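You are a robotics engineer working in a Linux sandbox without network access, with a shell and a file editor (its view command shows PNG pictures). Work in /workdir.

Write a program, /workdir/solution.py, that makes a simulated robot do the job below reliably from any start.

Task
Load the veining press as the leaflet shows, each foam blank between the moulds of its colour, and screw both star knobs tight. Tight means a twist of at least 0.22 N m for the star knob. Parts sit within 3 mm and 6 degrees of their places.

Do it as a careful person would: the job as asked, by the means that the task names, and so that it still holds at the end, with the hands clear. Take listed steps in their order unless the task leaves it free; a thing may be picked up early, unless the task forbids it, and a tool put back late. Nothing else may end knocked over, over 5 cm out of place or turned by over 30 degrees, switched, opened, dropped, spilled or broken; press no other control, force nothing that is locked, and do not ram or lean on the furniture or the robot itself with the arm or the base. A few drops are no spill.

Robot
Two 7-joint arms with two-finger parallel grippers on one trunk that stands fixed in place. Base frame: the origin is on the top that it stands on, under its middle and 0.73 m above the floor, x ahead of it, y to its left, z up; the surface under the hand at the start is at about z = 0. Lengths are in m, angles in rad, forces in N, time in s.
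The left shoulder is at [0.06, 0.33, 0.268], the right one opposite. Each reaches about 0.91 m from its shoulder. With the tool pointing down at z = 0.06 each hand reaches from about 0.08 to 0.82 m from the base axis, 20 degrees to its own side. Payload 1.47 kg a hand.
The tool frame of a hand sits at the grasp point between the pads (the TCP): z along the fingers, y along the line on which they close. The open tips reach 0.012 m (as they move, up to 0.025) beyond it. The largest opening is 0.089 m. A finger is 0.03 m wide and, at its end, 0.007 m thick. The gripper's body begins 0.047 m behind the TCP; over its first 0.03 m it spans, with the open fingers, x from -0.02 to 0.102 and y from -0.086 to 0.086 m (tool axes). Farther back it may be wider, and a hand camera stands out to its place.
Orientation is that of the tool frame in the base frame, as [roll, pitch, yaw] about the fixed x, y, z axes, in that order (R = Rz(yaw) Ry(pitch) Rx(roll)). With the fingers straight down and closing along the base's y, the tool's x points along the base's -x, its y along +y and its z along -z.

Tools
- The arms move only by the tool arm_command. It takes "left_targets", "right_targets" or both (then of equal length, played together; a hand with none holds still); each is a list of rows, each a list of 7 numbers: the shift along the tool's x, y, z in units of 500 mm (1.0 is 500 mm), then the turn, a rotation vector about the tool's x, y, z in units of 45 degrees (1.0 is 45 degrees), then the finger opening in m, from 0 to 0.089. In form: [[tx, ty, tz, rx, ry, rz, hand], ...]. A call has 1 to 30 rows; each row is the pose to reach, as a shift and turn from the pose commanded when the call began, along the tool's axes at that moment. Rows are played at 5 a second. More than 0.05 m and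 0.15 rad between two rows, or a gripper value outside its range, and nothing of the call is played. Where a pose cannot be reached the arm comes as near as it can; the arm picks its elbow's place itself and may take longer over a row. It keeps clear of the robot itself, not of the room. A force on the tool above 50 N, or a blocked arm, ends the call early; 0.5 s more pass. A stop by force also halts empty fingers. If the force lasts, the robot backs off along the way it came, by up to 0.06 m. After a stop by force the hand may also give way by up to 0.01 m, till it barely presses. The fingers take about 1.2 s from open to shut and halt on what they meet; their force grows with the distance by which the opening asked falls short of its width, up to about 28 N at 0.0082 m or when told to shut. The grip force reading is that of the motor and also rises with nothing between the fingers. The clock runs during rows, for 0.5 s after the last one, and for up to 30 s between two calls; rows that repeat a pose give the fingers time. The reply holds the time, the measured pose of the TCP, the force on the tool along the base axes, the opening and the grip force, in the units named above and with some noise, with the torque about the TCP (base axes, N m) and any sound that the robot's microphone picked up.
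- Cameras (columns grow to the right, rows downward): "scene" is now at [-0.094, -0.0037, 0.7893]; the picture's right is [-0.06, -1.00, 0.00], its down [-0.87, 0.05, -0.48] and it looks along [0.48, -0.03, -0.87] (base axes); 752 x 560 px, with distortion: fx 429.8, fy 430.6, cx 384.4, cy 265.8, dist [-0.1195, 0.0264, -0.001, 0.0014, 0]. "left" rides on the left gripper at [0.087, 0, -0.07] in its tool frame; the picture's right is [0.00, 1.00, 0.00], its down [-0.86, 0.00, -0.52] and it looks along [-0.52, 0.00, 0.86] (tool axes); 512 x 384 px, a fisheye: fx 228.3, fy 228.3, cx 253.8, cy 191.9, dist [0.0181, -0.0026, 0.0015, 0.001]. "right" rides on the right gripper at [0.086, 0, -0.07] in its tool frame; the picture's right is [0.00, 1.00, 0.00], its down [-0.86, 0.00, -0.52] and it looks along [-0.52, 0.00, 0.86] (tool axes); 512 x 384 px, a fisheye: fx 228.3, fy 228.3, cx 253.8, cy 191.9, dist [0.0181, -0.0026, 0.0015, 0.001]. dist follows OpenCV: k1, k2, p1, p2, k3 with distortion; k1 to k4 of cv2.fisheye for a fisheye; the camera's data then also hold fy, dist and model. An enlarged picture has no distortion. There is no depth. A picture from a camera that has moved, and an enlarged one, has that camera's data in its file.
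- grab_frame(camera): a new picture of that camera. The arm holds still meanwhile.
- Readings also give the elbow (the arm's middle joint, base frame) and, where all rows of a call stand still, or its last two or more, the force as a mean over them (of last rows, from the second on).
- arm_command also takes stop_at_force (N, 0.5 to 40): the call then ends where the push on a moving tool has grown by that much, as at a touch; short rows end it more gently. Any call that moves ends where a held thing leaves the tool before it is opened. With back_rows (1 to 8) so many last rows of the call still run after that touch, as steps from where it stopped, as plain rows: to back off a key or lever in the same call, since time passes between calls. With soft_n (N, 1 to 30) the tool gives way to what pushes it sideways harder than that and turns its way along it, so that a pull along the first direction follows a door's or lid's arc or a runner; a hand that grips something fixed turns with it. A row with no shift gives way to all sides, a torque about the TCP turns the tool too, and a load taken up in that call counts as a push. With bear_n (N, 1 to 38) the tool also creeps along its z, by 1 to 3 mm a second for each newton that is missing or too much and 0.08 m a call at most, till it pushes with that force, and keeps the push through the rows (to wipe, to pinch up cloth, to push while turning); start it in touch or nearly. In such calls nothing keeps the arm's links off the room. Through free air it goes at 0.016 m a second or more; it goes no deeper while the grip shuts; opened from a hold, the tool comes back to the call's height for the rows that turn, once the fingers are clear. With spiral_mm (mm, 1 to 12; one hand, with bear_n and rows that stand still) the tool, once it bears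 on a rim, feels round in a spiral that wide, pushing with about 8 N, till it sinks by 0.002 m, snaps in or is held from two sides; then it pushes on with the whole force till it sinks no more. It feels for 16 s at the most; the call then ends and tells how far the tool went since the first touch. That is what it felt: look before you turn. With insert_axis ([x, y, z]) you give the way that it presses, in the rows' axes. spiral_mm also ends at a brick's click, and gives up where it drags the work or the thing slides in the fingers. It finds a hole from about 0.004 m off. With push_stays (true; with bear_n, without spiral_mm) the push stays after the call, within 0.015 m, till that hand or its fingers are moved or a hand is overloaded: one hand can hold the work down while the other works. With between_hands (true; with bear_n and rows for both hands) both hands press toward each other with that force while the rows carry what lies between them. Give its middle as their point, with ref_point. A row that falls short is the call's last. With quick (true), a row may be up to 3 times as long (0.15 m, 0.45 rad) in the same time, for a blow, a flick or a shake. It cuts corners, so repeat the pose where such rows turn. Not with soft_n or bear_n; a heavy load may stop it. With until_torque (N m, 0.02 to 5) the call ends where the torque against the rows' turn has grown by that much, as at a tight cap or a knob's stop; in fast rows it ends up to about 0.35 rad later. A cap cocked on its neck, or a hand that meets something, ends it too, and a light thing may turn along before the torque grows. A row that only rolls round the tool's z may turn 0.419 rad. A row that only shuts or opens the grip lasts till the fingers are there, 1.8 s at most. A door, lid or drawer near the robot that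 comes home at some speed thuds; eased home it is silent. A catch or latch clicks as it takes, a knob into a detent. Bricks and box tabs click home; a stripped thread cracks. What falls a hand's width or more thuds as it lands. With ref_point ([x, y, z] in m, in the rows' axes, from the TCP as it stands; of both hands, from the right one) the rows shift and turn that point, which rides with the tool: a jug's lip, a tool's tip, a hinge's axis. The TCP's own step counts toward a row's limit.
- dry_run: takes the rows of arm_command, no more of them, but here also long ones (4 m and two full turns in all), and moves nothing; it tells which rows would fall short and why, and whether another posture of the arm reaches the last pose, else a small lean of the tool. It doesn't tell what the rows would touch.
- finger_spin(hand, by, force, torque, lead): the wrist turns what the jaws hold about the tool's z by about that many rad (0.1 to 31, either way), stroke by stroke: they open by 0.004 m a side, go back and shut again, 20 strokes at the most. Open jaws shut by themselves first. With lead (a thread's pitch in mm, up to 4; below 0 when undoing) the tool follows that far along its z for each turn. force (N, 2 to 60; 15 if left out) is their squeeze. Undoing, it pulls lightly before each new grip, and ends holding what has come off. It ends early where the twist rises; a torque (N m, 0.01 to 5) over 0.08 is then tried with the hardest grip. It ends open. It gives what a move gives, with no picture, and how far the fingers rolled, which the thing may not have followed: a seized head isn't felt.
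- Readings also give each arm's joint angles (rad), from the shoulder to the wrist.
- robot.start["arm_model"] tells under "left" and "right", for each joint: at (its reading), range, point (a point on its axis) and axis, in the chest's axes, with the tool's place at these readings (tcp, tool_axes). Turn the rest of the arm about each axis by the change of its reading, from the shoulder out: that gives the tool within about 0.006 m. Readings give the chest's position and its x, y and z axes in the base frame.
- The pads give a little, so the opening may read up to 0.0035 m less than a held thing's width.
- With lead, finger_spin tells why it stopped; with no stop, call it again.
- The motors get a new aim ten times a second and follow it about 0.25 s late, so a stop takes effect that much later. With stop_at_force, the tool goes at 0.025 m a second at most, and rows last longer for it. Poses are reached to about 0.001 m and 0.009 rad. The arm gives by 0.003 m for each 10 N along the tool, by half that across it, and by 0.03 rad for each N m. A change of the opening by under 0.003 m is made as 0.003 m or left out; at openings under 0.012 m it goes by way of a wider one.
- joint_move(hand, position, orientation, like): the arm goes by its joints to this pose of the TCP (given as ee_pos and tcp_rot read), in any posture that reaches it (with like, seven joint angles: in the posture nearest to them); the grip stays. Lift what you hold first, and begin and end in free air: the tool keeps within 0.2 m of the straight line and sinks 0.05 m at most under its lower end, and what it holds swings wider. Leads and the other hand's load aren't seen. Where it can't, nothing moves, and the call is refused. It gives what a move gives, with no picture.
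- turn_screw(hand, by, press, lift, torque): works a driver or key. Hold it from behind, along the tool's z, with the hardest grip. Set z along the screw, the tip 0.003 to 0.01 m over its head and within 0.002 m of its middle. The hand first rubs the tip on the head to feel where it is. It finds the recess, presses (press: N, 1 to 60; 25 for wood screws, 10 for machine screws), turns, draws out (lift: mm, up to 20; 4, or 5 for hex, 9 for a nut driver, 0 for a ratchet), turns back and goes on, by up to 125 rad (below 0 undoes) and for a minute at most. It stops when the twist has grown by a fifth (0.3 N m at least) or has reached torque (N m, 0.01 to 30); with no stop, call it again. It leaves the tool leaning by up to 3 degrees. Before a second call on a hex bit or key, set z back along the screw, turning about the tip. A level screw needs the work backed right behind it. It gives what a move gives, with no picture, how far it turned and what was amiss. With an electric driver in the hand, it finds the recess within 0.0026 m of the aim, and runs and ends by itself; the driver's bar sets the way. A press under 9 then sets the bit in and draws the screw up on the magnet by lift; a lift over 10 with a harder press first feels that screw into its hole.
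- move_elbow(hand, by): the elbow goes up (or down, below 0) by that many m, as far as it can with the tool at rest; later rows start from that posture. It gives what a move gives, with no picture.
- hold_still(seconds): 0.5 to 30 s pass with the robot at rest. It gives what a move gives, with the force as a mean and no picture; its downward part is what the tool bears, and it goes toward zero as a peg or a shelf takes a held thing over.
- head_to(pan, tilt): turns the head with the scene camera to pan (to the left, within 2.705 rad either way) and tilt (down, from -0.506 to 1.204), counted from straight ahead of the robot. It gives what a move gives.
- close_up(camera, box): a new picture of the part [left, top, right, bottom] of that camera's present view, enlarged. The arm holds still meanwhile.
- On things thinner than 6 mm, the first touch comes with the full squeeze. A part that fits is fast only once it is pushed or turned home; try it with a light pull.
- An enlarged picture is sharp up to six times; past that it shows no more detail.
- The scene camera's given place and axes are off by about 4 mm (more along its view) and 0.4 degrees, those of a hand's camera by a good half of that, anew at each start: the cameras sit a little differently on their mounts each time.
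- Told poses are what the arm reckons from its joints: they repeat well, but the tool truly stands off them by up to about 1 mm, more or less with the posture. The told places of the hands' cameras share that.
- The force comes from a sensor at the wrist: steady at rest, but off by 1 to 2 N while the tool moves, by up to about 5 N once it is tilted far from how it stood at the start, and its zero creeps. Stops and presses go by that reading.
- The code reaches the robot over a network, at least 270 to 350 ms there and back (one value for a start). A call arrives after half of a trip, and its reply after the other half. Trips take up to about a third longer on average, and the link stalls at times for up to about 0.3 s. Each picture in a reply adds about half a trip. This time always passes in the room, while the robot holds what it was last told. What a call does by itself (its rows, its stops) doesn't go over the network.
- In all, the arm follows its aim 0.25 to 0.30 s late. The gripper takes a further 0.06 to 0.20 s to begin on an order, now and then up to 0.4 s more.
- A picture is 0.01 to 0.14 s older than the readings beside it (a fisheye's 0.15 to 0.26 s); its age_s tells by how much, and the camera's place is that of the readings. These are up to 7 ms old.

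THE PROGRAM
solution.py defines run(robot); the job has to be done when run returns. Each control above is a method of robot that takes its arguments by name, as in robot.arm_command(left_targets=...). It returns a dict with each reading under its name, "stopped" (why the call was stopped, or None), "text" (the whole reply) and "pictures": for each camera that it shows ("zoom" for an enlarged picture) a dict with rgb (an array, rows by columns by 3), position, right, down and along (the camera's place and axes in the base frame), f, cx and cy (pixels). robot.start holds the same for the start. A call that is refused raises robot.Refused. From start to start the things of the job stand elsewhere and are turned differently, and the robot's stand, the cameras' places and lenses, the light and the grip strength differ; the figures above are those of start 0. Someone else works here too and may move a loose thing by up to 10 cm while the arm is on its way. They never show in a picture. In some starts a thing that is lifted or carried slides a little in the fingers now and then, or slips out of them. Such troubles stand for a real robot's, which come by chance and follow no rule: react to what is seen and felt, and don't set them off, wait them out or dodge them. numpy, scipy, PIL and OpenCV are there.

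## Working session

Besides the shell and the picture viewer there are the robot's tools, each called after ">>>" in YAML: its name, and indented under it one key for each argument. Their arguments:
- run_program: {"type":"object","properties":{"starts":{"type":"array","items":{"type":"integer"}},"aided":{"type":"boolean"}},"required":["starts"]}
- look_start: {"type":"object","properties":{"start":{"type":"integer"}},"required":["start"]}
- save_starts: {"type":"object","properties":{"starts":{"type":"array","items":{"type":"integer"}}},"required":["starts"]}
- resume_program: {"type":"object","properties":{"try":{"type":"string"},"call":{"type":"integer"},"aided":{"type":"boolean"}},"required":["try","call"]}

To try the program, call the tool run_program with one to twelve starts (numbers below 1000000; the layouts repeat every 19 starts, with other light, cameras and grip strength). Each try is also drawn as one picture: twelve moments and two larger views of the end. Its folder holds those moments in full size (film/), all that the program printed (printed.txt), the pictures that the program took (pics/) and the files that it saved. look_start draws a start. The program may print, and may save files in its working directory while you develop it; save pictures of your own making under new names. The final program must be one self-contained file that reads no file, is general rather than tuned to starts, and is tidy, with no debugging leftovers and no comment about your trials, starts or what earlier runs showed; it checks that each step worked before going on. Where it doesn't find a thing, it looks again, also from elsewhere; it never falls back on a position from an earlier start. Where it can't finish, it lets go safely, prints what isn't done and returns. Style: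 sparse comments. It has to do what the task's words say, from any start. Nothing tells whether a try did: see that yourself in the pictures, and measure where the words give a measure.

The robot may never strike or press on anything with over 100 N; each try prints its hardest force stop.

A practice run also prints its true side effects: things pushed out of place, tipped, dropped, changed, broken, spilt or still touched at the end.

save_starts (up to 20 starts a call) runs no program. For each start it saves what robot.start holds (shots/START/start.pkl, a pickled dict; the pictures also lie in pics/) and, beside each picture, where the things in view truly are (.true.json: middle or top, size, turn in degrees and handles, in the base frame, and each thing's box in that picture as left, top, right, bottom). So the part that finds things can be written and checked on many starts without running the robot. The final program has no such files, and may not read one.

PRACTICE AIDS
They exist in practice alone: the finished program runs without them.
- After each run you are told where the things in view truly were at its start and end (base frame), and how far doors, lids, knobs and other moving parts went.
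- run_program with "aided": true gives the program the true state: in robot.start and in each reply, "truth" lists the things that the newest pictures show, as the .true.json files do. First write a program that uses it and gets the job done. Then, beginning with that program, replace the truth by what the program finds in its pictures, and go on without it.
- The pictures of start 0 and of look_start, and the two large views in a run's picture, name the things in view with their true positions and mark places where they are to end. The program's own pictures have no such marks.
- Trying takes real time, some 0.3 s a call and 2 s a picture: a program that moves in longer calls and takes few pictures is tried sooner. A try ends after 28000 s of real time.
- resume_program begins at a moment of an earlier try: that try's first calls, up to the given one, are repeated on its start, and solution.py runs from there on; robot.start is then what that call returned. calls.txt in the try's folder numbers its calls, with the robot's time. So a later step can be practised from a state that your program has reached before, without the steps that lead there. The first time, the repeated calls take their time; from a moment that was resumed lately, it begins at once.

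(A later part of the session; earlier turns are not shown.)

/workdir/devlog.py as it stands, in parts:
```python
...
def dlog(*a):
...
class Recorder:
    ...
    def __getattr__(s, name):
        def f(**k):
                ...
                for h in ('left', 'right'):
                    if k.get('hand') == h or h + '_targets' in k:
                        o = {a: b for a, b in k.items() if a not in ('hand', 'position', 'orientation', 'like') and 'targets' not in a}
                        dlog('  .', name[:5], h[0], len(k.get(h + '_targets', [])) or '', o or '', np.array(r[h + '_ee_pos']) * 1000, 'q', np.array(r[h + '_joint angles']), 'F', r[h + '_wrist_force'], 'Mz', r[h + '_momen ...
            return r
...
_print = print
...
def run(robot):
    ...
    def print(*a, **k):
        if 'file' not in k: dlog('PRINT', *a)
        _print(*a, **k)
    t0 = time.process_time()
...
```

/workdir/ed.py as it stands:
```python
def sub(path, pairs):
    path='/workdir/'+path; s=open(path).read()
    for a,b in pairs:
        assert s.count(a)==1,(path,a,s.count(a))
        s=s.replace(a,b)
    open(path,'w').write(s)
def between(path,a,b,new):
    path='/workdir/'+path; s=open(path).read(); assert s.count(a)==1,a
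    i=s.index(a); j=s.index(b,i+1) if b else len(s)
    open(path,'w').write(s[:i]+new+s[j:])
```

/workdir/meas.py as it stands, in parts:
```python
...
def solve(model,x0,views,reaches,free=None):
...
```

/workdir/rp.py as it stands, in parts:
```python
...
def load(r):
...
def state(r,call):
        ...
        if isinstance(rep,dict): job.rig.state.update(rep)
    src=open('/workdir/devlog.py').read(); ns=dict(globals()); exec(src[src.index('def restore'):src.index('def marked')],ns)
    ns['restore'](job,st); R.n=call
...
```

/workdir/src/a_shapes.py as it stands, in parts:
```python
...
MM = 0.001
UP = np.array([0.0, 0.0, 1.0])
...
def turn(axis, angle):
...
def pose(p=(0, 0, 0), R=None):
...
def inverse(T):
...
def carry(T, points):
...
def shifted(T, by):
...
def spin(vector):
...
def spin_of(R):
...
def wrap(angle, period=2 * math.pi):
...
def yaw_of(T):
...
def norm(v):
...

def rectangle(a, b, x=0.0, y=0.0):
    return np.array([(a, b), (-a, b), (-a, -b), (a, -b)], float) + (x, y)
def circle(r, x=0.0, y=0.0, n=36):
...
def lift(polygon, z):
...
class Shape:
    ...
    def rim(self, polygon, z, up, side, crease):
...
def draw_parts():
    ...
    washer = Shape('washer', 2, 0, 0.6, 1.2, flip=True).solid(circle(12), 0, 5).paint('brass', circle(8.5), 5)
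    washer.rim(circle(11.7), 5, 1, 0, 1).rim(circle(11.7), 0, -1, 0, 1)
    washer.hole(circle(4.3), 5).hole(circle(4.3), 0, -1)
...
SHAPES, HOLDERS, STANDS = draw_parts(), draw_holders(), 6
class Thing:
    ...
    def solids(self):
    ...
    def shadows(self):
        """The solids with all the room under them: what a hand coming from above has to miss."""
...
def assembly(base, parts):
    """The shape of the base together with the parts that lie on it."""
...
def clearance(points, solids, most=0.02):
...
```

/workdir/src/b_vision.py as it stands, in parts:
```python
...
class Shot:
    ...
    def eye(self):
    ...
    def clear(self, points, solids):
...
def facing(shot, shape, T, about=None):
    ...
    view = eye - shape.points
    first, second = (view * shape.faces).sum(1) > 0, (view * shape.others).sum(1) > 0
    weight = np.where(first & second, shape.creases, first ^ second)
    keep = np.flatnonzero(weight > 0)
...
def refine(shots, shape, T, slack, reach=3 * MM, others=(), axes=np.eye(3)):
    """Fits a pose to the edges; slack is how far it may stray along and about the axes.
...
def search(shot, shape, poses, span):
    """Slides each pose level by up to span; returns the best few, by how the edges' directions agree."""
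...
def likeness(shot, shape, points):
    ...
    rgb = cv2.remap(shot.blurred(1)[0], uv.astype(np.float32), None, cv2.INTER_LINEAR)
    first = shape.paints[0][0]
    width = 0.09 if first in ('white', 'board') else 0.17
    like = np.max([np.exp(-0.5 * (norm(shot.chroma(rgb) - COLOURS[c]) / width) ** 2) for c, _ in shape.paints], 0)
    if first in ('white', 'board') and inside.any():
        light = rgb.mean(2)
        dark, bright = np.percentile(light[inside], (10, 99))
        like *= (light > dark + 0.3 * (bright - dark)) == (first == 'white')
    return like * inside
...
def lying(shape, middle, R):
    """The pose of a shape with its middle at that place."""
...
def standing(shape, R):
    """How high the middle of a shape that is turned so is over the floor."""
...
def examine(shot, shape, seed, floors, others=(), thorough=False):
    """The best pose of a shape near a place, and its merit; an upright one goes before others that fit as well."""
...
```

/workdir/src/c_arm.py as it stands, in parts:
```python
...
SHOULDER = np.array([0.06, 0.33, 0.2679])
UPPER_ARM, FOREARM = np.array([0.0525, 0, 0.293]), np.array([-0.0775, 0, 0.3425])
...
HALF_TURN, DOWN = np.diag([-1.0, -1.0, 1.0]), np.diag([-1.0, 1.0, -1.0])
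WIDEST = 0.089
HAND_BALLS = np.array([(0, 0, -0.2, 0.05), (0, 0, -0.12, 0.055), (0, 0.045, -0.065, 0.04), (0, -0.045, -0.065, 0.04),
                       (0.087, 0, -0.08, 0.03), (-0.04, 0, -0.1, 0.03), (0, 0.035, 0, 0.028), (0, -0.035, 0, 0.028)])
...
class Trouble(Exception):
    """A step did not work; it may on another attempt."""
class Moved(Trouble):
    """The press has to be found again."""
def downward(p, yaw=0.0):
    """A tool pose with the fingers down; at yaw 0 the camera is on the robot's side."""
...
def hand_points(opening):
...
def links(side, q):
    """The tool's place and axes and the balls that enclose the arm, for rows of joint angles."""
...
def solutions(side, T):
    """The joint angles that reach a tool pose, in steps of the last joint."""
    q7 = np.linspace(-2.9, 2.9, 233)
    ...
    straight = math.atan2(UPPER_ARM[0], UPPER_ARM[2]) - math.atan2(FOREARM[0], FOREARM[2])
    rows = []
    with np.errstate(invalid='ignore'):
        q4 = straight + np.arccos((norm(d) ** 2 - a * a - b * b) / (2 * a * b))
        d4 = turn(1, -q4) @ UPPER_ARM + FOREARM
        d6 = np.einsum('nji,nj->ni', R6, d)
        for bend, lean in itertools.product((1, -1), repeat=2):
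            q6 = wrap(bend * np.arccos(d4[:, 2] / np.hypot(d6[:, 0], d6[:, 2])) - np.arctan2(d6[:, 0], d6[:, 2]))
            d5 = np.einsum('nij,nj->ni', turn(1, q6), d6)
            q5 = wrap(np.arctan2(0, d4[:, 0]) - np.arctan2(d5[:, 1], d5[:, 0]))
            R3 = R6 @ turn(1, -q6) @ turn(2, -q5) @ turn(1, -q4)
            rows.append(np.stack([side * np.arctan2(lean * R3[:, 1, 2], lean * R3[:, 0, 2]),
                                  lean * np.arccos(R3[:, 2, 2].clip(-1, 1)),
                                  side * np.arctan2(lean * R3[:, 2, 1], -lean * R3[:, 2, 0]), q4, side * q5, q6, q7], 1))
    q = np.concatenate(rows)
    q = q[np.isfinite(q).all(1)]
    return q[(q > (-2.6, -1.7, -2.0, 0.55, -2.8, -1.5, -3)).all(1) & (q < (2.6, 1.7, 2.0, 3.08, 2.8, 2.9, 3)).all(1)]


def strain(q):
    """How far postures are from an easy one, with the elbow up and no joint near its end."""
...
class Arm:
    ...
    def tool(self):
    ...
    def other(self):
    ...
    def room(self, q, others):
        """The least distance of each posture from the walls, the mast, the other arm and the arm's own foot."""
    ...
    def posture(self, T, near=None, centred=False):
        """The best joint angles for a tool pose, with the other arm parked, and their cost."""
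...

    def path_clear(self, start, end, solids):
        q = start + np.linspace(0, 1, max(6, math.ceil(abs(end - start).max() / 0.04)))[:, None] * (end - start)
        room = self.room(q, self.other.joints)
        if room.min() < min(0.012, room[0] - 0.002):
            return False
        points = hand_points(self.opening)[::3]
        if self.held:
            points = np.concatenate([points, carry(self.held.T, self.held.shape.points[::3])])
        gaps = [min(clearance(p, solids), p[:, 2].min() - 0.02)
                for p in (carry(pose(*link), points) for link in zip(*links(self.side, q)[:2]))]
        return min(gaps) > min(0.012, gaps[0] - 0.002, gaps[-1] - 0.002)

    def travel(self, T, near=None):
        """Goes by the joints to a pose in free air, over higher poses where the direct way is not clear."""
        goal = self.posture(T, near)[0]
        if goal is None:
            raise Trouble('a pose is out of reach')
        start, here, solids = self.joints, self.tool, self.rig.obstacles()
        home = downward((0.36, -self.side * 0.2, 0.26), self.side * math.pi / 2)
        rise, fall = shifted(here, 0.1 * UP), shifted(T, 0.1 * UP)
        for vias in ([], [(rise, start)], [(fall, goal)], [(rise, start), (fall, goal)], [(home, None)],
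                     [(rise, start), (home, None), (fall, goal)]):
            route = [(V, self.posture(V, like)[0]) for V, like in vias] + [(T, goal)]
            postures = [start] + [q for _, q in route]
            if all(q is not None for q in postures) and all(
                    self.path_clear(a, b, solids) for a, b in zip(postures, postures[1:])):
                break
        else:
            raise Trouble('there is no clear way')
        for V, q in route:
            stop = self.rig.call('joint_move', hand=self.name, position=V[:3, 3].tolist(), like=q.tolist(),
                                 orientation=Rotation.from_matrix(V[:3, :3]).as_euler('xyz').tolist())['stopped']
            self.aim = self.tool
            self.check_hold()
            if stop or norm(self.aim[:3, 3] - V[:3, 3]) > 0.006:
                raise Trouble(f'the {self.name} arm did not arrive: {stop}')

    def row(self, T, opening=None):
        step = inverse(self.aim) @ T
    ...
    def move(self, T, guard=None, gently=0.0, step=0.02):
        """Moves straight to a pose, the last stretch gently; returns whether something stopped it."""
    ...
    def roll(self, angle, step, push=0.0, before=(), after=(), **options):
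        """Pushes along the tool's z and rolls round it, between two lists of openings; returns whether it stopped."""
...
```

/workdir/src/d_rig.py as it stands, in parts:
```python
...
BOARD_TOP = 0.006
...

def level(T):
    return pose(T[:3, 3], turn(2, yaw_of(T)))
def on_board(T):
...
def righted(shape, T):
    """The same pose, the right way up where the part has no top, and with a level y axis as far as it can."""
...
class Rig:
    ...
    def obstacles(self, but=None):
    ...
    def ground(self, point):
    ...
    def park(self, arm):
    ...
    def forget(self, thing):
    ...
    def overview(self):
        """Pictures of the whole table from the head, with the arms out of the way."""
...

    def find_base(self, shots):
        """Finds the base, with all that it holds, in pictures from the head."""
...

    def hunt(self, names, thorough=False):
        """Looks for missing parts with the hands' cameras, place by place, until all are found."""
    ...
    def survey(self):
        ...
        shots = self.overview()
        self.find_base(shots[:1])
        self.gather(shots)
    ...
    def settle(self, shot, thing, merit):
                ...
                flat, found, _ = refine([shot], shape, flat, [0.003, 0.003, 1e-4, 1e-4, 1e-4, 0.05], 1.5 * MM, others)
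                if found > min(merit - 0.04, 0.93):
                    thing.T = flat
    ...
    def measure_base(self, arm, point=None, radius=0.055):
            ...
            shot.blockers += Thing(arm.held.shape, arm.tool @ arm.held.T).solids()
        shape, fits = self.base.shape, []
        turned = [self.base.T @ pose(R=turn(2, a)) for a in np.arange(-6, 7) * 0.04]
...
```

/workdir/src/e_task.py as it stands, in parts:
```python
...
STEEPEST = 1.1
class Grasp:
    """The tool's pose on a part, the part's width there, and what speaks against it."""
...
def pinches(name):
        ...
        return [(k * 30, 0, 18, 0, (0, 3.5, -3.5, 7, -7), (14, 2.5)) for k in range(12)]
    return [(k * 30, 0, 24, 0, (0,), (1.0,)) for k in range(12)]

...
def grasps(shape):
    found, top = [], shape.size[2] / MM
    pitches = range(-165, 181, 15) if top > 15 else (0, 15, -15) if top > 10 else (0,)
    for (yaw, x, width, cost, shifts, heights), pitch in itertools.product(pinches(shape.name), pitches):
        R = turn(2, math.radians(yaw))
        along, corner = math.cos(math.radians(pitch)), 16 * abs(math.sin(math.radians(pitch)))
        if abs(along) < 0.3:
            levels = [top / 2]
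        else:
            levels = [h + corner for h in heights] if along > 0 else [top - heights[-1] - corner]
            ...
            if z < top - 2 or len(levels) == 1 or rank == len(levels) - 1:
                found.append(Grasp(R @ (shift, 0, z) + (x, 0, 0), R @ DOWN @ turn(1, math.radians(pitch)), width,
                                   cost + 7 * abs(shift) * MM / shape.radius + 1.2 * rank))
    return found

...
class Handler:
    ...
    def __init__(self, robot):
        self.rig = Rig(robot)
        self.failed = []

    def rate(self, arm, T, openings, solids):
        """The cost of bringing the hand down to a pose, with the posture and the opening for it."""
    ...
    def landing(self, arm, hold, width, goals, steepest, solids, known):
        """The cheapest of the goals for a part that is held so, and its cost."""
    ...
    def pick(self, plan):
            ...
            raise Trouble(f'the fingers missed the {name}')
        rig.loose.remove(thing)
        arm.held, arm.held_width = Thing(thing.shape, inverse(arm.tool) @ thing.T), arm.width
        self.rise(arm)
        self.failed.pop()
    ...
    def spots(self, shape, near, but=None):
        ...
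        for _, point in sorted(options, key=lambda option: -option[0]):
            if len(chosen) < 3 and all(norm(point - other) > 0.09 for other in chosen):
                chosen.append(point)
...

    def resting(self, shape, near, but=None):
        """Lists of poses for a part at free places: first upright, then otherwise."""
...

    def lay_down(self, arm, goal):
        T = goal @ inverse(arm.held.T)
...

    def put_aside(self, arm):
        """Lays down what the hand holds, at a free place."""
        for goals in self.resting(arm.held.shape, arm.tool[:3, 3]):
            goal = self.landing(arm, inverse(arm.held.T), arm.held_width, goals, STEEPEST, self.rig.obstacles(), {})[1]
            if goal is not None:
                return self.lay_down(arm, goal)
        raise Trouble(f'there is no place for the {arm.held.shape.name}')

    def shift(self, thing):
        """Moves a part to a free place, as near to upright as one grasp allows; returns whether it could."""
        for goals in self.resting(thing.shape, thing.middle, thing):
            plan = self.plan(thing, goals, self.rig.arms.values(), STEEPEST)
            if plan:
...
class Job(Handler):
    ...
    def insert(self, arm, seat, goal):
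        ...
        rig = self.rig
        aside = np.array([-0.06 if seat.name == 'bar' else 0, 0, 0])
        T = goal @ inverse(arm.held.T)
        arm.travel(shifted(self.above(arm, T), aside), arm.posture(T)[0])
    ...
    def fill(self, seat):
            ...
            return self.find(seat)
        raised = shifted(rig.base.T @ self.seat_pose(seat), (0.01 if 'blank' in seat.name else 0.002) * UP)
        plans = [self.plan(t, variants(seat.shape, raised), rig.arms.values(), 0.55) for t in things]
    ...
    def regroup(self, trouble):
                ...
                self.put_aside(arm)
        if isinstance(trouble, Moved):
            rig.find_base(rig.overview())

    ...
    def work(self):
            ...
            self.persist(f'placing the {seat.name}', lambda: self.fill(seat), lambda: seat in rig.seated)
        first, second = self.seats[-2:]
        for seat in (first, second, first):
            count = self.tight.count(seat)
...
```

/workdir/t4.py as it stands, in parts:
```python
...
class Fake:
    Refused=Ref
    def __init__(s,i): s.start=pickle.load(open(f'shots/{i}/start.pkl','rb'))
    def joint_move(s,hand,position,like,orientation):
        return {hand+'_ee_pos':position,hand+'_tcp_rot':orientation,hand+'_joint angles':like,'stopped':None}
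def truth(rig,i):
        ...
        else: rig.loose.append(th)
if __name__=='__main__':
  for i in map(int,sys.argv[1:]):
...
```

```bash
cd /workdir && cat > /tmp/e.py <<'E'
import sys; sys.path.insert(0,'/workdir')
from ed import *
between('src/c_arm.py','    rows = []\n    with np.errstate','def strain','''    with np.errstate(invalid='ignore'):
        q4 = straight + np.arccos((norm(d) ** 2 - a * a - b * b) / (2 * a * b))
        d4 = turn(1, -q4) @ UPPER_ARM + FOREARM
        d6 = np.einsum('nji,nj->ni', R6, d)
        q6 = wrap(np.arccos(d4[:, 2] / np.hypot(d6[:, 0], d6[:, 2])) - np.arctan2(d6[:, 0], d6[:, 2]))
    d5 = np.einsum('nij,nj->ni', turn(1, q6), d6)
    q5 = wrap(np.arctan2(0, d4[:, 0]) - np.arctan2(d5[:, 1], d5[:, 0]))
    R3 = R6 @ turn(1, -q6) @ turn(2, -q5) @ turn(1, -q4)
    q = np.concatenate([np.stack([side * np.arctan2(lean * R3[:, 1, 2], lean * R3[:, 0, 2]),
                                  lean * np.arccos(R3[:, 2, 2].clip(-1, 1)),
                                  side * np.arctan2(lean * R3[:, 2, 1], -lean * R3[:, 2, 0]), q4, side * q5, q6, q7], 1)
                        for lean in (1, -1)])
    return q[(q > JOINT_RANGE[0]).all(1) & (q < JOINT_RANGE[1]).all(1)]


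''')
sub('src/c_arm.py',[
("WIDEST = 0.089\n","JOINT_RANGE = (-2.6, -1.7, -2.0, 0.55, -1.7, 0.15, -3), (2.6, 1.7, 2.0, 3.08, 1.7, 2.9, 3)\nWIDEST = 0.089\n"),
('"""The joint angles that reach a tool pose, in steps of the last joint."""','"""The joint angles that reach a tool pose with the wrist bent down, in steps of the last joint."""'),
])
sub('src/a_shapes.py',[("washer.rim(circle(11.7), 5, 1, 0, 1).rim(circle(11.7), 0, -1, 0, 1)","washer.rim(circle(11.8), 5, 1, 0, 1).rim(circle(11.8), 0, -1, 0, 1)")])
between('src/d_rig.py','    def find_base(self','    def hunt(','''    def find_base(self, shot):
        """Finds the base, with all that it holds, in a picture from the head."""
        press, best = assembly(SHAPES['base'], self.seated.values()), (0, None)
        middle = self.base.middle if self.base else carry(self.board.T, (-0.04, 0, 0.04))
        for x, y in sorted(itertools.product((0, -0.08, 0.08), (0, -0.08, 0.08, -0.16, 0.16)), key=norm):
            if best[0] < 0.8:
                best = max(best, examine(shot, press, middle + (x, y, 0), [BOARD_TOP]), key=lambda r: r[0])
        if best[0] < 0.7:
            raise Moved('the press base is not in sight')
        self.base = Thing(SHAPES['base'], on_board(best[1]))

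''')
between('src/d_rig.py',"        shape, fits = self.base.shape, []",None,'''        shape, known = self.base.shape, self.base.T

        def fit(T):
            others = [s for t in self.seated.values() for s in Thing(t.shape, T @ t.T).solids()]
            others += [s for t in self.loose for s in t.solids()]
            T, found, share = refine(shots, shape, T, [0.004, 0.004, 0.001, 0.002, 0.002, 0.04], 3 * MM, others)
            return found * (share > 0.12), on_board(T) @ pose((0, 0, T[2, 3] - BOARD_TOP))

        best = fit(known)
        if best[0] < 0.88:
            best = max([best] + [fit(on_board(shifted(known, p))) for p in lift(circle(0.003, n=6), 0)], key=first)
        if best[0] < 0.75:
            turned = [known @ pose(R=turn(2, a)) for a in np.arange(-6, 7) * 0.04]
            guesses = search(shots[0], assembly(shape, self.seated.values()), turned, 0.03)
            best = max([best] + [fit(T) for _, T in guesses], key=first)
        if best[0] < 0.6:
            raise Moved('the press base is not where it was')
        self.base.T = best[1]
        return shots
''')
sub('src/d_rig.py',[
("on_board(T) @ pose((0, 0, T[2, 3] - BOARD_TOP))","level(T)"),
("self.find_base(shots[:1])","self.find_base(shots[0])"),
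("                if found > min(merit - 0.04, 0.93):","                if found > min(merit - 0.04, 0.8 if abs(T[2, 3] - floor) < 0.0045 else 0.93):"),
])
import re
for f in ('b_vision','d_rig','e_task'):
    p=f'/workdir/src/{f}.py'; s=open(p).read()
    s=re.sub(r'key=lambda (\w+): \1\[0\]\)',r'key=first)',s); open(p,'w').write(s)
sub('src/b_vision.py',[("""    first, second = (view * shape.faces).sum(1) > 0, (view * shape.others).sum(1) > 0
    weight = np.where(first & second, shape.creases, first ^ second)""","""    face, other = (view * shape.faces).sum(1) > 0, (view * shape.others).sum(1) > 0
    weight = np.where(face & other, shape.creases, face ^ other)"""),
("""    first = shape.paints[0][0]
    width = 0.09 if first in""","""    main = shape.paints[0][0]
    width = 0.09 if main in"""),("    if first in ('white', 'board') and","    if main in ('white', 'board') and"),("== (first == 'white')","== (main == 'white')")])
sub('src/a_shapes.py',[("def rectangle(a","def first(items):\n    return items[0]\n\n\ndef rectangle(a")])
sub('src/e_task.py',[
("rig.find_base(rig.overview())","rig.find_base(rig.overview()[0])"),
("        if isinstance(trouble, Moved):\n","        if isinstance(trouble, Moved) and rig.surveyed:\n"),
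("""        first, second = self.seats[-2:]
        for seat in (first, second, first):""","""        for seat in (self.seats[-2], self.seats[-1], self.seats[-2]):"""),
("""        aside = np.array([-0.06 if seat.name == 'bar' else 0, 0, 0])
""","""        aside = np.array([math.copysign(0.085, arm.aim[0, 3] - goal[0, 3]) * (seat.name == 'bar'), 0, 0])
"""),
("(0,), (1.0,)) for k in range(12)]","(0,), (-0.8, 1.0)) for k in range(12)]"),
("""    pitches = range(-165, 181, 15) if top > 15 else (0, 15, -15) if top > 10 else (0,)
""","""    pitches = range(-165, 181, 15) if top > 15 else (0, 15, -15) if top > 10 else range(-90, 91, 15)
"""),
("""        if abs(along) < 0.3:
            levels = [top / 2]
""","""        reach = 3 * (top < 10 and pitch != 0)
        if abs(along) < 0.3 or reach:
            levels = [top / 2]
"""),
("""                found.append(Grasp(R @ (shift, 0, z) + (x, 0, 0), R @ DOWN @ turn(1, math.radians(pitch)), width,
                                   cost + 7 * abs(shift) * MM / shape.radius + 1.2 * rank))
""","""                axes = R @ DOWN @ turn(1, math.radians(pitch))
                found.append(Grasp(R @ (shift, 0, z) + (x, 0, 0) + reach * axes[:, 2], axes, width,
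                                   cost + 7 * abs(shift) * MM / shape.radius + 1.2 * rank + reach))
"""),
])
between('src/e_task.py','    def resting(self','    def lay_down','''    def resting(self, thing, but=None):
        """Lists of poses for a part at free places: first upright, then otherwise, at last as it now leans."""
        shape = thing.shape
        yaws = np.arange(0, 2 * math.pi, math.pi if shape.radius > 0.1 else math.pi / 6)
        spots = self.spots(shape, thing.middle, but)

        def rank(R):
            return round(abs(R[2, 2]) if shape.flip else R[2, 2])

        groups = [list(turns) for _, turns in itertools.groupby(shape.rests, rank)]
        for turns in groups + [[turn(2, -yaw_of(thing.T)) @ thing.T[:3, :3]]] if spots else ():
            yield [lying(shape, spot + standing(shape, R) * UP, turn(2, yaw) @ R)
                   for R in turns for spot in spots for yaw in yaws]

''')
sub('src/e_task.py',[("self.resting(arm.held.shape, arm.tool[:3, 3])","self.resting(Thing(arm.held.shape, arm.tool @ arm.held.T))"),
("self.resting(thing.shape, thing.middle, thing)","self.resting(thing, thing)")])
sub('devlog.py',[("        if 'file' not in k: dlog('PRINT', *a)\n        _print(*a, **k)","        if 'file' not in k: dlog('PRINT', *a)\n        if 'file' in k or ':' not in a[0] or 'Traceback' in a[0]: _print(*a, **k)")])
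E
python /tmp/e.py; grep -n 'first' src/*.py | grep -v 'key=first' | cut -c1-140
cat > fuzz.py <<'E'
"""kinematic dry run of the whole job with perfect sight. usage: fuzz.py LEVEL seed..."""
from t4 import *
import multiprocessing, traceback
LIM=np.array([[-3.05,-2.02,-3.05,-.05,-3.05,-1.65,-3.05],[3.05,2.05,3.05,3.15,3.05,3.1,3.05]])
def fk(side,q): p,R,_=links(side,q[None]); return pose(p[0],R[0])
def err(A,B): return np.concatenate([B[:3,3]-A[:3,3],.2*spin_of(B[:3,:3]@A[:3,:3].T)])
class Sim:
    Refused=Ref
    def __init__(s,i):
        s.start=pickle.load(open(f'shots/{i}/start.pkl','rb')); s.q={h:np.array(s.start[h+'_joint angles']) for h in('left','right')}; s.width=0; s.held={'left':0,'right':0}; s.notes=[]; s.minroom=1; s.n=0
    def reply(s,h):
        T=fk(1 if h=='right' else -1,s.q[h]); s.n+=1
        return {h+'_ee_pos':T[:3,3],h+'_tcp_rot':Rotation.from_matrix(T[:3,:3]).as_euler('xyz'),h+'_joint angles':s.q[h],'stopped':None}
    def joint_move(s,hand,position,like,orientation):
        side=1 if hand=='right' else -1; q=s.q[hand]+np.linspace(0,1,30)[:,None]*(np.array(like)-s.q[hand]); p=links(side,q)[0]
        line=p[0]+np.linspace(0,1,60)[:,None]*(p[-1]-p[0])
        if norm(p[:,None]-line).min(1).max()>.2 or p[:,2].min()<min(p[0,2],p[-1,2])-.05: raise Ref('no way')
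        s.q[hand]=np.array(like); return s.reply(hand)
    def arm_command(s,**k):
        h='left' if 'left_targets' in k else 'right'; side=1 if h=='right' else -1; T0=s.job.rig.arms[h].aim; q=s.q[h]; rows=k[h+'_targets']
        assert len(rows)<=30
        for r in rows:
            T=T0@pose(np.array(r[:3])*.5,spin(np.array(r[3:6])*math.pi/4))
            for it in range(4):
                A=fk(side,q); e=err(A,T)
                if norm(e)<1e-5: break
                J=np.stack([err(A,fk(side,q+1e-5*d))/1e-5 for d in np.eye(7)],1)
                q=np.clip(q+J.T@np.linalg.solve(J@J.T+1e-5*np.eye(6),e),*LIM)
            a=s.job.rig.arms[h]; s.minroom=min(s.minroom,a.room(q[None],s.q[a.other.name])[0])
        s.q[h]=q; o=rows[-1][6]; w=s.width
        return {**s.reply(h),h+'_gripper_width':max(o,w),h+'_finger_force':20.*(o<w)}
def scatter(rig,rng,level):
    notes=[]
    for t in rng.permutation(rig.loose)[:3*(level>0)]:
        sh=t.shape
        for _ in range(200):
            R=sh.rests[rng.integers(len(sh.rests))] if level>1 else np.eye(3)
            R=turn(2,rng.uniform(-3.2,3.2) if sh.radius<.1 else yaw_of(t.T)+rng.uniform(-.4,.4))@R
            a=rng.uniform(0,7); p=t.middle*(1,1,0)+np.array([math.cos(a),math.sin(a),0])*rng.uniform(.02,.1)
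            T=lying(sh,p+(rig.ground(p)+standing(sh,R))*UP,R); P=carry(T,sh.points)
            if len({rig.ground(c) for c in carry(T,sh.corners)[::3]})==1 and clearance(P,rig.obstacles(t))>.003 and all(clearance(o.corners,Thing(sh,T).shadows())>0 for o in rig.obstacles(t)) and min(norm(P[:,:2]-SHOULDER[:2]*(1,s)).min() for s in(1,-1))>.09:
                t.T=righted(sh,T); notes.append(f"{sh.name}{(t.middle[:2]*1000).round()}u{T[2,2]:.0f}"); break
    return notes
def setup(level,seed):
    sim=Sim(seed%19); job=sim.job=Job(sim); rig=job.rig
    for a in rig.arms.values(): rig.park(a)
    truth(rig,seed%19); rig.surveyed=True
    for a in rig.arms.values(): rig.park(a)
    notes=scatter(rig,np.random.default_rng(seed),level)
    rig.inspect=lambda arm,t:True; rig.measure_base=lambda *a,**k:[None,None]; job.measure_mould=lambda *a:None; job.measure_hold=lambda arm:1
    job.view_seat=lambda arm,seat:rig.seated[seat].T if seat in rig.seated else job.seat_pose(seat)
    job.feel_floor=lambda arm,T,w:arm.move(shifted(T,.0008*UP))
    gone=[]; forget=rig.forget; rig.forget=lambda t:(gone.append(t),forget(t))
    job.find=lambda seat:(rig.loose.extend(gone),gone.clear(),rig.last_seen.clear())
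    approach=job.approach; out=[]
    def ap(plan):
        sim.width=0; plan=approach(plan); sim.width=plan.grasp.width; L=lean(plan.thing.T@plan.grasp.T)
        out.append(''.join(w[0] for w in plan.thing.shape.name.split())+plan.arm.name[0].upper()+(f'{math.degrees(L):.0f}' if L>.1 else '')); return plan
    job.approach=ap
    def screw(seat):
        sim.width=0; job.reach_knob(rig.arms['left'],seat); rig.arms['left'].roll(STROKE,.4); job.rise(rig.arms['left']); job.tight.append(seat)
    job.screw=screw
    return sim,job,notes,out
def one(a):
    global print
    level,seed=a; t0=time.process_time(); msgs=[]; import builtins
    print=lambda *a:msgs.append(' '.join(map(str,a)))
    try:
        sim,job,notes,out=setup(level,seed)
        try: job.work(); ok=1
        except Trouble as t: ok=0
    except Exception: return seed,0,traceback.format_exc()[-600:],1
    finally: print=builtins.print
    m=' | '.join(f'{k.replace("placing the ","")} x{len(list(g))}' for k,g in itertools.groupby(msgs))
    return seed,ok,f"{' '.join(out)} room {sim.minroom*1000:.0f} {time.process_time()-t0:.0f}s"+(f" {notes} {m}" if m else ''),bool(m) or sim.minroom<0.002
if __name__=='__main__':
    level=int(sys.argv[1]); a,b=map(int,sys.argv[2].split('-'))
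    with multiprocessing.Pool() as pool: res=pool.map(one,[(level,s) for s in range(a,b+1)],1)
    for seed,ok,text,odd in res:
        if odd or not ok or len(sys.argv)>3: print(seed,'OK' if ok else 'FAIL',text[:420])
    print(sum(r[1] for r in res),'of',len(res))
E
nproc; export OMP_NUM_THREADS=1 OPENBLAS_NUM_THREADS=1; time python fuzz.py 0 0-18 v
```

```text
src/a_shapes.py:76:def first(items):
src/a_shapes.py:197:        """Adds other ways in which the part can lie, those nearest to upright first."""
src/b_vision.py:324:    """The places in the zone that have the shape's colour, best first; things taken are dimmed."""
src/e_task.py:259:        """Lists of poses for a part at free places: first upright, then otherwise, at last as it now leans."""
2
0 FAIL Traceback (most recent call last):
  File "/workdir/fuzz.py", line 69, in one
    sim,job,notes,out=setup(level,seed)
                      ~~~~~^^^^^^^^^^^^
  File "/workdir/fuzz.py", line 46, in setup
    for a in rig.arms.values(): rig.park(a)
                                ~~~~~~~~^^^
  File "<string>", line 1026, in park
  File "<string>", line 840, in travel
tv.Trouble: a pose is out of reach

1 FAIL Traceback (most recent call last):
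  File "/workdir/fuzz.py", line 69, in one
    sim,job,notes,out=setup(level,seed)
                      ~~~~~^^^^^^^^^^^^
  File "/workdir/fuzz.py", line 46, in setup
    for a in rig.arms.values(): rig.park(a)
                                ~~~~~~~~^^^
  File "<string>", line 1026, in park
  File "<string>", line 840, in travel
tv.Trouble: a pose is out of reach

2 FAIL Traceback (most recent call last):
  File "/workdir/fuzz.py", line 69, in one
    sim,job,notes,out=setup(level,seed)
                      ~~~~~^^^^^^^^^^^^
  File "/workdir/fuzz.py", line 46, in setup
    for a in rig.arms.values(): rig.park(a)
                                ~~~~~~~~^^^
  File "<string>", line 1026, in park
  File "<string>", line 840, in travel
tv.Trouble: a pose is out of reach

3 FAIL Traceback (most recent call last):
  File "/workdir/fuzz.py", line 69, in one
    sim,job,notes,out=setup(level,seed)
                      ~~~~~^^^^^^^^^^^^
  File "/workdir/fuzz.py", line 46, in setup
    for a in rig.arms.values(): rig.park(a)
                                ~~~~~~~~^^^
  File "<string>", line 1026, in park
  File "<string>", line 840, in travel
tv.Trouble: a pose is out of reach

4 FAIL Traceback (most recent call last):
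  File "/workdir/fuzz.py", line 69, in one
    sim,job,notes,out=setup(level,seed)
                      ~~~~~^^^^^^^^^^^^
  File "/workdir/fuzz.py", line 46, in setup
    for a in rig.arms.values(): rig.park(a)
                                ~~~~~~~~^^^
  File "<string>", line 1026, in park
  File "<string>", line 840, in travel
tv.Trouble: a pose is out of reach

5 FAIL Traceback (most recent call last):
  File "/workdir/fuzz.py", line 69, in one
    sim,job,notes,out=setup(level,seed)
                      ~~~~~^^^^^^^^^^^^
  File "/workdir/fuzz.py", line 46, in setup
    for a in rig.arms.values(): rig.park(a)
                                ~~~~~~~~^^^
  File "<string>", line 1026, in park
  File "<string>", line 840, in travel
tv.Trouble: a pose is out of reach

6 FAIL Traceback (most recent call last):
  File "/workdir/fuzz.py", line 69, in one
    sim,job,notes,out=setup(level,seed)
                      ~~~~~^^^^^^^^^^^^
  File "/workdir/fuzz.py", line 46, in setup
    for a in rig.arms.values(): rig.park(a)
                                ~~~~~~~~^^^
  File "<string>", line 1026, in park
  File "<string>", line 840, in travel
tv.Trouble: a pose is out of reach

7 FAIL Traceback (most recent call last):
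  File "/workdir/fuzz.py", line 69, in one
    sim,job,notes,out=setup(level,seed)
                      ~~~~~^^^^^^^^^^^^
  File "/workdir/fuzz.py", line 46, in setup
    for a in rig.arms.values(): rig.park(a)
                                ~~~~~~~~^^^
  File "<string>", line 1026, in park
  File "<string>", line 840, in travel
tv.Trouble: a pose is out of reach

8 FAIL Traceback (most recent call last):
  File "/workdir/fuzz.py", line 69, in one
    sim,job,notes,out=setup(level,seed)
                      ~~~~~^^^^^^^^^^^^
  File "/workdir/fuzz.py", line 46, in setup
    for a in rig.arms.values(): rig.park(a)
                                ~~~~~~~~^^^
  File "<string>", line 1026, in park
  File "<string>", line 840, in travel
tv.Trouble: a pose is out of reach

9 FAIL Traceback (most recent call last):
  File "/workdir/fuzz.py", line 69, in one
    sim,job,notes,out=setup(level,seed)
                      ~~~~~^^^^^^^^^^^^
  File "/workdir/fuzz.py", line 46, in setup
    for a in rig.arms.values(): rig.park(a)
                                ~~~~~~~~^^^
  File "<string>", line 1026, in park
  File "<string>", line 840, in travel
tv.Trouble: a pose is out of reach

10 FAIL Traceback (most recent call last):
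  File "/workdir/fuzz.py", line 69, in one
    sim,job,notes,out=setup(level,seed)
                      ~~~~~^^^^^^^^^^^^
  File "/workdir/fuzz.py", line 46, in setup
    for a in rig.arms.values(): rig.park(a)
                                ~~~~~~~~^^^
  File "<string>", line 1026, in park
  File "<string>", line 840, in travel
tv.Trouble: a pose is out of reach

11 FAIL Traceback (most recent call last):
  File "/workdir/fuzz.py", line 69, in one
    sim,job,notes,out=setup(level,seed)
                      ~~~~~^^^^^^^^^^^^
  File "/workdir/fuzz.py", line 46, in setup
    for a in rig.arms.values(): rig.park(a)
                                ~~~~~~~~^^^
  File "<string>", line 1026, in park
  File "<string>", line 840, in travel
tv.Trouble: a pose is out of reach

12 FAIL Traceback (most recent call last):
  File "/workdir/fuzz.py", line 69, in one
    sim,job,notes,out=setup(level,seed)
                      ~~~~~^^^^^^^^^^^^
  File "/workdir/fuzz.py", line 46, in setup
    for a in rig.arms.values(): rig.park(a)
                                ~~~~~~~~^^^
  File "<string>", line 1026, in park
  File "<string>", line 840, in travel
tv.Trouble: a pose is out of reach

13 FAIL Traceback (most recent call last):
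  File "/workdir/fuzz.py", line 69, in one
    sim,job,notes,out=setup(level,seed)
                      ~~~~~^^^^^^^^^^^^
  File "/workdir/fuzz.py", line 46, in setup
    for a in rig.arms.values(): rig.park(a)
                                ~~~~~~~~^^^
  File "<string>", line 1026, in park
  File "<string>", line 840, in travel
tv.Trouble: a pose is out of reach

14 FAIL Traceback (most recent call last):
  File "/workdir/fuzz.py", line 69, in one
    sim,job,notes,out=setup(level,seed)
                      ~~~~~^^^^^^^^^^^^
  File "/workdir/fuzz.py", line 46, in setup
    for a in rig.arms.values(): rig.park(a)
                                ~~~~~~~~^^^
  File "<string>", line 1026, in park
  File "<string>", line 840, in travel
tv.Trouble: a pose is out of reach

15 FAIL Traceback (most recent call last):
  File "/workdir/fuzz.py", line 69, in one
    sim,job,notes,out=setup(level,seed)
                      ~~~~~^^^^^^^^^^^^
  File "/workdir/fuzz.py", line 46, in setup
    for a in rig.arms.values(): rig.park(a)
                                ~~~~~~~~^^^
  File "<string>", line 1026, in park
  File "<string>", line 840, in travel
tv.Trouble: a pose is out of reach

16 FAIL Traceback (most recent call last):
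  File "/workdir/fuzz.py", line 69, in one
    sim,job,notes,out=setup(level,seed)
                      ~~~~~^^^^^^^^^^^^
  File "/workdir/fuzz.py", line 46, in setup
    for a in rig.arms.values(): rig.park(a)
                                ~~~~~~~~^^^
  File "<string>", line 1026, in park
  File "<string>", line 840, in travel
tv.Trouble: a pose is out of reach

17 FAIL Traceback (most recent call last):
  File "/workdir/fuzz.py", line 69, in one
    sim,job,notes,out=setup(level,seed)
                      ~~~~~^^^^^^^^^^^^
  File "/workdir/fuzz.py", line 46, in setup
    for a in rig.arms.values(): rig.park(a)
                                ~~~~~~~~^^^
  File "<string>", line 1026, in park
  File "<string>", line 840, in travel
tv.Trouble: a pose is out of reach

18 FAIL Traceback (most recent call last):
  File "/workdir/fuzz.py", line 69, in one
    sim,job,notes,out=setup(level,seed)
                      ~~~~~^^^^^^^^^^^^
  File "/workdir/fuzz.py", line 46, in setup
    for a in rig.arms.values(): rig.park(a)
                                ~~~~~~~~^^^
  File "<string>", line 1026, in park
  File "<string>", line 840, in travel
tv.Trouble: a pose is out of reach

0 of 19
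real	0m0.754s
user	0m0.578s
sys	0m0.147s
```

```bash
cd /workdir && sed -i 's/q6 = wrap(np.arccos(d4/q6 = wrap(-np.arccos(d4/' src/c_arm.py && sed -i 's/^    for seed,ok,text,odd in res:/    for seed,ok,text,odd in [r for r in res if r[3] or not r[1] or len(sys.argv)>3][:19 if len(sys.argv)>3 and "Traceback" not in res[0][2] else 8]:/' fuzz.py; export OMP_NUM_THREADS=1 OPENBLAS_NUM_THREADS=1; time python fuzz.py 0 0-18 v | cut -c1-330 | head -24
```

```text
placing the knob: joint_move was refused: no way
placing the knob: joint_move was refused: no way
placing the knob: there is no clear way
placing the knob: joint_move was refused: no way
placing the knob: joint_move was refused: no way
placing the knob: joint_move was refused: no way
placing the lower leaf mould: there is no clear way
placing the lower leaf mould: there is no clear way
placing the lower leaf mould: there is no clear way
placing the lower leaf mould: there is no clear way
placing the lower leaf mould: there is no clear way
placing the lower leaf mould: there is no clear way
placing the lower leaf mould: there is no clear way
placing the knob: joint_move was refused: no way
placing the knob: joint_move was refused: no way
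placing the knob: joint_move was refused: no way
placing the knob: joint_move was refused: no way
placing the knob: joint_move was refused: no way
placing the knob: joint_move was refused: no way
placing the knob: joint_move was refused: no way
placing the knob: there is no clear way
placing the leaf blank: the leaf blank cannot be taken
placing the leaf blank: the leaf blank cannot be taken
placing the leaf blank: the leaf blank cannot be taken
real	1m33.771s
user	2m58.836s
sys	0m0.243s
```

```bash
cd /workdir && python - <<'E'
from ed import *
sub('fuzz.py',[("    global print\n","    import tv\n"),("    print=lambda *a:msgs","    tv.print=lambda *a:msgs"),("finally: print=builtins.print","finally: tv.print=builtins.print")])
E
export OMP_NUM_THREADS=1 OPENBLAS_NUM_THREADS=1; time python fuzz.py 0 0-18 v | cut -c1-260 | head -24
```

```text
0 OK llmL lpmL lbL pbL ulmL upmL sL sL bR wR wR kR kR room 22 12s [] knob: joint_move was refused: no way x2 | knob: there is no clear way x1 | knob: joint_move was refused: no way x3
1 OK llmL lpmL lbL pbL ulmR upmL sR sL bR wR wR kR kR room 33 9s
2 OK llmR lpmL lbR pbL ulmR upmL sR15 sL15 bR wR wL kR kR15 room 12 18s [] lower leaf mould: there is no clear way x7
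3 OK llmL lpmL lbL pbL ulmL upmL sR sR bL wR wR kR kR room 42 7s
4 FAIL llmL lpmL ulmL15 pbL room 19 9s [] leaf blank: the leaf blank cannot be taken x5
5 OK llmL15 lpmL lbR pbL ulmR upmL sR sR bL wR wL kR kR15 room 12 14s [] knob: joint_move was refused: no way x7
6 FAIL llmL lpmL lbR pbL ulmL upmL sR sR bR wR wR room 18 10s [] washer: there is no clear way x1 | washer: there is no place for the washer x11
7 OK llmL lpmL lbL pbL ulmR upmL sR sR bR wR wR kR kR room 21 8s
8 FAIL llmL lpmL ulmL15 upmL room 23 12s [] leaf blank: the leaf blank cannot be taken x5
9 OK llmL lpmL lbL pbL ulmL upmL sR sL bR wR wL kR kR room 27 10s
10 FAIL llmL lpmL lbR pbL ulmL upmL sR sR bR wR wR room 13 10s [] washer: there is no clear way x1 | washer: there is no place for the washer x11
11 OK llmL lpmL lbL pbL ulmL upmL sR sL bR wR wR kR kR room 36 10s [] knob: there is no clear way x1
12 OK llmL15 lpmL lbR pbL ulmR upmL sL sR15 bL wR wL kR kR15 room 12 12s [] knob: joint_move was refused: no way x5
13 OK llmL lpmL lbL pbL ulmL upmL sL sR bR wR wR kR kR room 23 7s
14 OK llmL lpmL lbR pbL ulmL upmL sR sR bL wR wR kR kR room 35 8s
15 OK llmL lpmL lbR pbL ulmL upmL sR sL bR wR wR kR kR room 14 8s
16 OK llmL lpmL lbL pbL ulmL upmL sR sL bR wR wR kR kR room 39 9s
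17 OK llmL lpmL lbL pbL ulmL upmL sR sR bR wR wL kR kR room 35 8s
18 OK llmL lpmL lbL pbL ulmL upmL sR sR bL wR wR kR kL room 31 9s
15 of 19
real	1m40.224s
user	3m10.312s
sys	0m0.223s
```

```bash
cd /workdir && cat > /tmp/a.py <<'E'
import sys; sys.path.insert(0,'/workdir')
from fuzz import *
import tv
sim,job,notes,out=setup(0,4); rig=job.rig
t=[t for t in rig.loose if t.shape.name=='leaf blank'][0]; arm=rig.arms['right']
for g in grasps(t.shape):
    T=t.T@g.T
    if lean(T)<.1:
        q=solutions(1,T); r=arm.room(q,arm.other.parked); i=r.argmax(); print(T[:3,3],len(q),r[i],q[i],job.rate(arm,T,[.043,.038],rig.obstacles(t))[0], arm.posture(shifted(T,.11*UP),q[i]))
tr=Arm.travel
def travel(s,T,near=None):
    q0=s.joints
    try: tr(s,T,near)
    except Trouble as e:
        print(s.name,str(e)[:22],s.tool[:3,3],q0,'->',T[:3,3],s.posture(T,near)[0],s.held and s.held.shape.name); raise SystemExit
Arm.travel=travel
for seed in (0,2,5,6,11):
    sim,job,notes,out=setup(0,seed)
    try: job.work()
    except SystemExit: pass
E
python /tmp/a.py
```

```text
[0.23 0.29 0.04] 52 0.004484707757393486 [ 0.72  1.04  0.88  1.37 -0.83  1.12 -1.43] inf (None, inf)
[0.23 0.29 0.04] 52 0.004484707757393555 [ 0.66  1.12  1.02  1.35 -0.97  1.2  -1.38] inf (None, inf)
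[0.23 0.29 0.04] 49 0.02405027825695223 [-2.57 -1.35 -1.8   1.33 -1.3   1.41  1.85] inf (None, inf)
[0.23 0.29 0.04] 49 0.024357563683038527 [ 0.57  1.35  1.35  1.33 -1.3   1.42  1.85] inf (None, inf)
left joint_move was refused [0.37 0.42 0.3 ] [-0.26 -0.54 -0.01  2.33 -0.01  1.35  0.02] -> [ 0.27 -0.32  0.14] [ 1.    0.94  0.5   0.98 -0.41  1.31  1.95] None
right there is no clear way [ 0.37 -0.47  0.3 ] [-0.43 -0.47  0.    2.28  0.    1.33 -0.12] -> [0.25 0.32 0.12] [ 0.94  0.93  0.64  1.1  -0.52  1.27  0.2 ] None
left joint_move was refused [0.37 0.47 0.3 ] [-0.43 -0.47  0.    2.28  0.    1.33 -0.12] -> [ 0.24 -0.29  0.14] [ 0.78  0.85  0.8   1.3  -0.61  1.24  1.6 ] None
right there is no clear way [ 0.29 -0.15  0.14] [ 0.35 -0.53  0.31  2.79  0.21  0.87 -2.13] -> [0.33 0.   0.14] [ 2.03  0.01 -1.15  2.32  0.01  0.82  1.92] washer
left there is no clear way [0.37 0.42 0.3 ] [-0.26 -0.54 -0.01  2.33 -0.01  1.35  0.02] -> [ 0.29 -0.33  0.14] [ 1.22  0.96  0.03  0.86 -0.03  1.32  1.3 ] None
```

```bash
cd /workdir && cat > /tmp/e.py <<'E'
import sys; sys.path.insert(0,'/workdir')
from ed import *
sub('src/c_arm.py',[
("""    return q[(q > JOINT_RANGE[0])""","""    upright = abs(q[:, 1]) < 0.03  # there the first and the third joint share one axis
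    q[upright, 0], q[upright, 2] = wrap(q[upright, 0] + q[upright, 2]), 0
    return q[(q > JOINT_RANGE[0])"""),
])
between('src/c_arm.py','    def path_clear(','        for V, q in route:\n            stop','''    def path_clear(self, start, end, solids):
        share = np.linspace(0, 1, max(6, math.ceil(abs(end - start).max() / 0.04)))[:, None]
        q = start + share * (end - start)
        places, axes, _ = links(self.side, q)
        line = places[0] + share * (places[-1] - places[0])
        if norm(places[:, None] - line).min(1).max() > 0.17 or places[:, 2].min() < line[:, 2].min() - 0.04:
            return False
        room = self.room(q, self.other.joints)
        if room.min() < min(0.012, room[0] - 0.003, max(room[-1] - 0.003, 0.006)):
            return False
        points = hand_points(self.opening)[::3]
        if self.held:
            points = np.concatenate([points, carry(self.held.T, self.held.shape.points[::3])])
        gaps = [min(clearance(p, solids), p[:, 2].min() - 0.02)
                for p in (carry(pose(*link), points) for link in zip(places, axes))]
        return min(gaps) > min(0.012, gaps[0] - 0.002, gaps[-1] - 0.002)

    def route(self, T, near):
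        """The poses and postures on a clear way to a pose."""
        start, goal = self.joints, self.posture(T, near)[0]
        if goal is None:
            raise Trouble('a pose is out of reach')
        here, solids, halfway = self.tool, self.rig.obstacles(), (start + goal) / 2
        middle = pose((here + T)[:3, 3] / 2 + (0.04, 0, 0.03), links(self.side, halfway[None])[1][0])
        home = downward((0.36, -self.side * 0.2, 0.26), self.side * math.pi / 2)
        stops = [(V, self.posture(V, like)[0]) for V, like in (
            (shifted(here, 0.1 * UP), start), (middle, halfway), (home, None), (shifted(T, 0.1 * UP), goal))]
        stops = [(here, start)] + [stop for stop in stops if stop[1] is not None] + [(T, goal)]
        clear = functools.cache(lambda a, b: self.path_clear(stops[a][1], stops[b][1], solids))
        last = len(stops) - 1
        for vias in (c for n in range(last) for c in itertools.combinations(range(1, last), n)):
            if all(map(clear, (0, *vias), (*vias, last))):
                return [stops[k] for k in (*vias, last)]
        raise Trouble('there is no clear way')

    def travel(self, T, near=None):
        """Goes by the joints to a pose in free air."""
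''')
sub('src/c_arm.py',[("        for V, q in route:\n","        for V, q in self.route(T, near):\n")])
sub('src/e_task.py',[("reach = 3 * (top < 10 and pitch != 0)","reach = 2 * (top < 10 and pitch != 0)"),
("(0.01 if 'blank' in seat.name else 0.002)","(0.015 if 'blank' in seat.name else 0.002 if seat.name != 'washer' else 0.005)"),
("if len(chosen) < 3 and all(norm(point - other) > 0.09","if len(chosen) < 5 and all(norm(point - other) > 0.08"),
("""        rig.loose.remove(thing)
        arm.held, arm.held_width""","""        rig.loose.remove(thing)
        self.source = thing.T
        arm.held, arm.held_width"""),
("        self.failed = []\n","        self.failed, self.source = [], None\n"),
])
between('src/e_task.py','    def put_aside(','    def shift(','''    def put_aside(self, arm):
        """Lays down what the hand holds, at a free place or else where it came from."""
        for goals in self.resting(Thing(arm.held.shape, arm.tool @ arm.held.T)):
            goal = self.landing(arm, inverse(arm.held.T), arm.held_width, goals, STEEPEST, self.rig.obstacles(), {})[1]
            if goal is not None:
                with suppress(Trouble):
                    self.lay_down(arm, goal)
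            if not arm.held:
                return
        self.lay_down(arm, self.source)

''')
E
python /tmp/e.py; export OMP_NUM_THREADS=1 OPENBLAS_NUM_THREADS=1; time python fuzz.py 0 0-18 v | cut -c1-260 | head -24
```

```text
0 OK llmL lpmL lbL pbL ulmL upmL sL sL bR wR wR kR kL room 35 10s
1 OK llmL lpmL lbL pbL ulmR upmL sR sL bR wR wR kR kR room 33 10s
2 FAIL llmR lpmL lbR pbL ulmR upmL sR15 sL15 bR wR wL kR kR kR kR kR kR kR kR kR kR kR kR room 12 36s [] lower leaf mould: there is no clear way x1 | knob: the right arm did not arrive: None x12
3 FAIL llmL lpmL lbL pbL ulmL upmL sR room 60 8s [] sleeve: the right arm did not arrive: None x12
4 OK llmL lpmL lbR15 pbL ulmL15 upmL sR sL bR wR wR kR kL room 14 9s [] bar: the left arm did not arrive: None x1
5 FAIL llmL15 lpmL lbR pbL ulmR upmL sR sR bR wR wL kR kL kL kL kL kL kL kL kL kL kL kL kL room 12 24s [] knob: the left arm did not arrive: None x12
6 FAIL llmL lpmL lbR pbL ulmL upmL sR sR sR sR sR sR sR sR sR sR sR sR sR room 23 19s [] sleeve: the right arm did not arrive: None x12
7 OK llmL lpmL lbL pbL ulmR upmL sR sR bL wR wR kR kR room 21 10s
8 FAIL llmL lpmL lbR15 bL pbL ulmL15 upmL sR room 23 8s [] sleeve: the right arm did not arrive: None x12
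9 FAIL llmL llmL llmL llmL llmL llmL llmL llmL llmL llmL llmL llmL room 30 15s [] lower leaf mould: the left arm did not arrive: None x12
10 FAIL llmL lpmL lbR pbL ulmL upmL sR sR sR sR sR sR sR sR sR sR sR sR sR room 13 14s [] sleeve: the right arm did not arrive: None x12
11 OK llmL lpmL lbL pbL ulmL upmL sR sL bR wR wR kR kR room 36 9s [] knob: there is no clear way x1
12 FAIL llmL15 lpmL lbR pbL ulmR upmL sL sR15 bL wR wL kR kL kL kL kL kL kL kL kL kL kL kL kL room 12 21s [] knob: the left arm did not arrive: None x12
13 OK llmL lpmL lbL pbL ulmL upmL sL sL bR wR wR kR kR room 23 9s [] sleeve: the right arm did not arrive: None x1
14 FAIL llmL lpmL lbR pbL pbL pbL upmL ulmL room 39 10s [] petal blank: the left arm did not arrive: None x3 | petal blank: the petal blank cannot be taken x4
15 FAIL llmL lpmL lbR pbL pbL pbL upmL ulmL room 39 10s [] petal blank: the left arm did not arrive: None x3 | petal blank: the petal blank cannot be taken x4
16 OK llmL lpmL lbL pbL ulmL upmL sR sR bL wR wR kR kR room 39 8s
17 FAIL llmL llmL llmL llmL llmL llmL llmL llmL llmL llmL llmL llmL room 41 14s [] lower leaf mould: the left arm did not arrive: None x12
18 OK llmL lpmL lbL pbL ulmL upmL sR sR bL wR wR kR kL room 31 9s
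8 of 19
real	2m10.581s
user	4m11.518s
sys	0m0.348s
```

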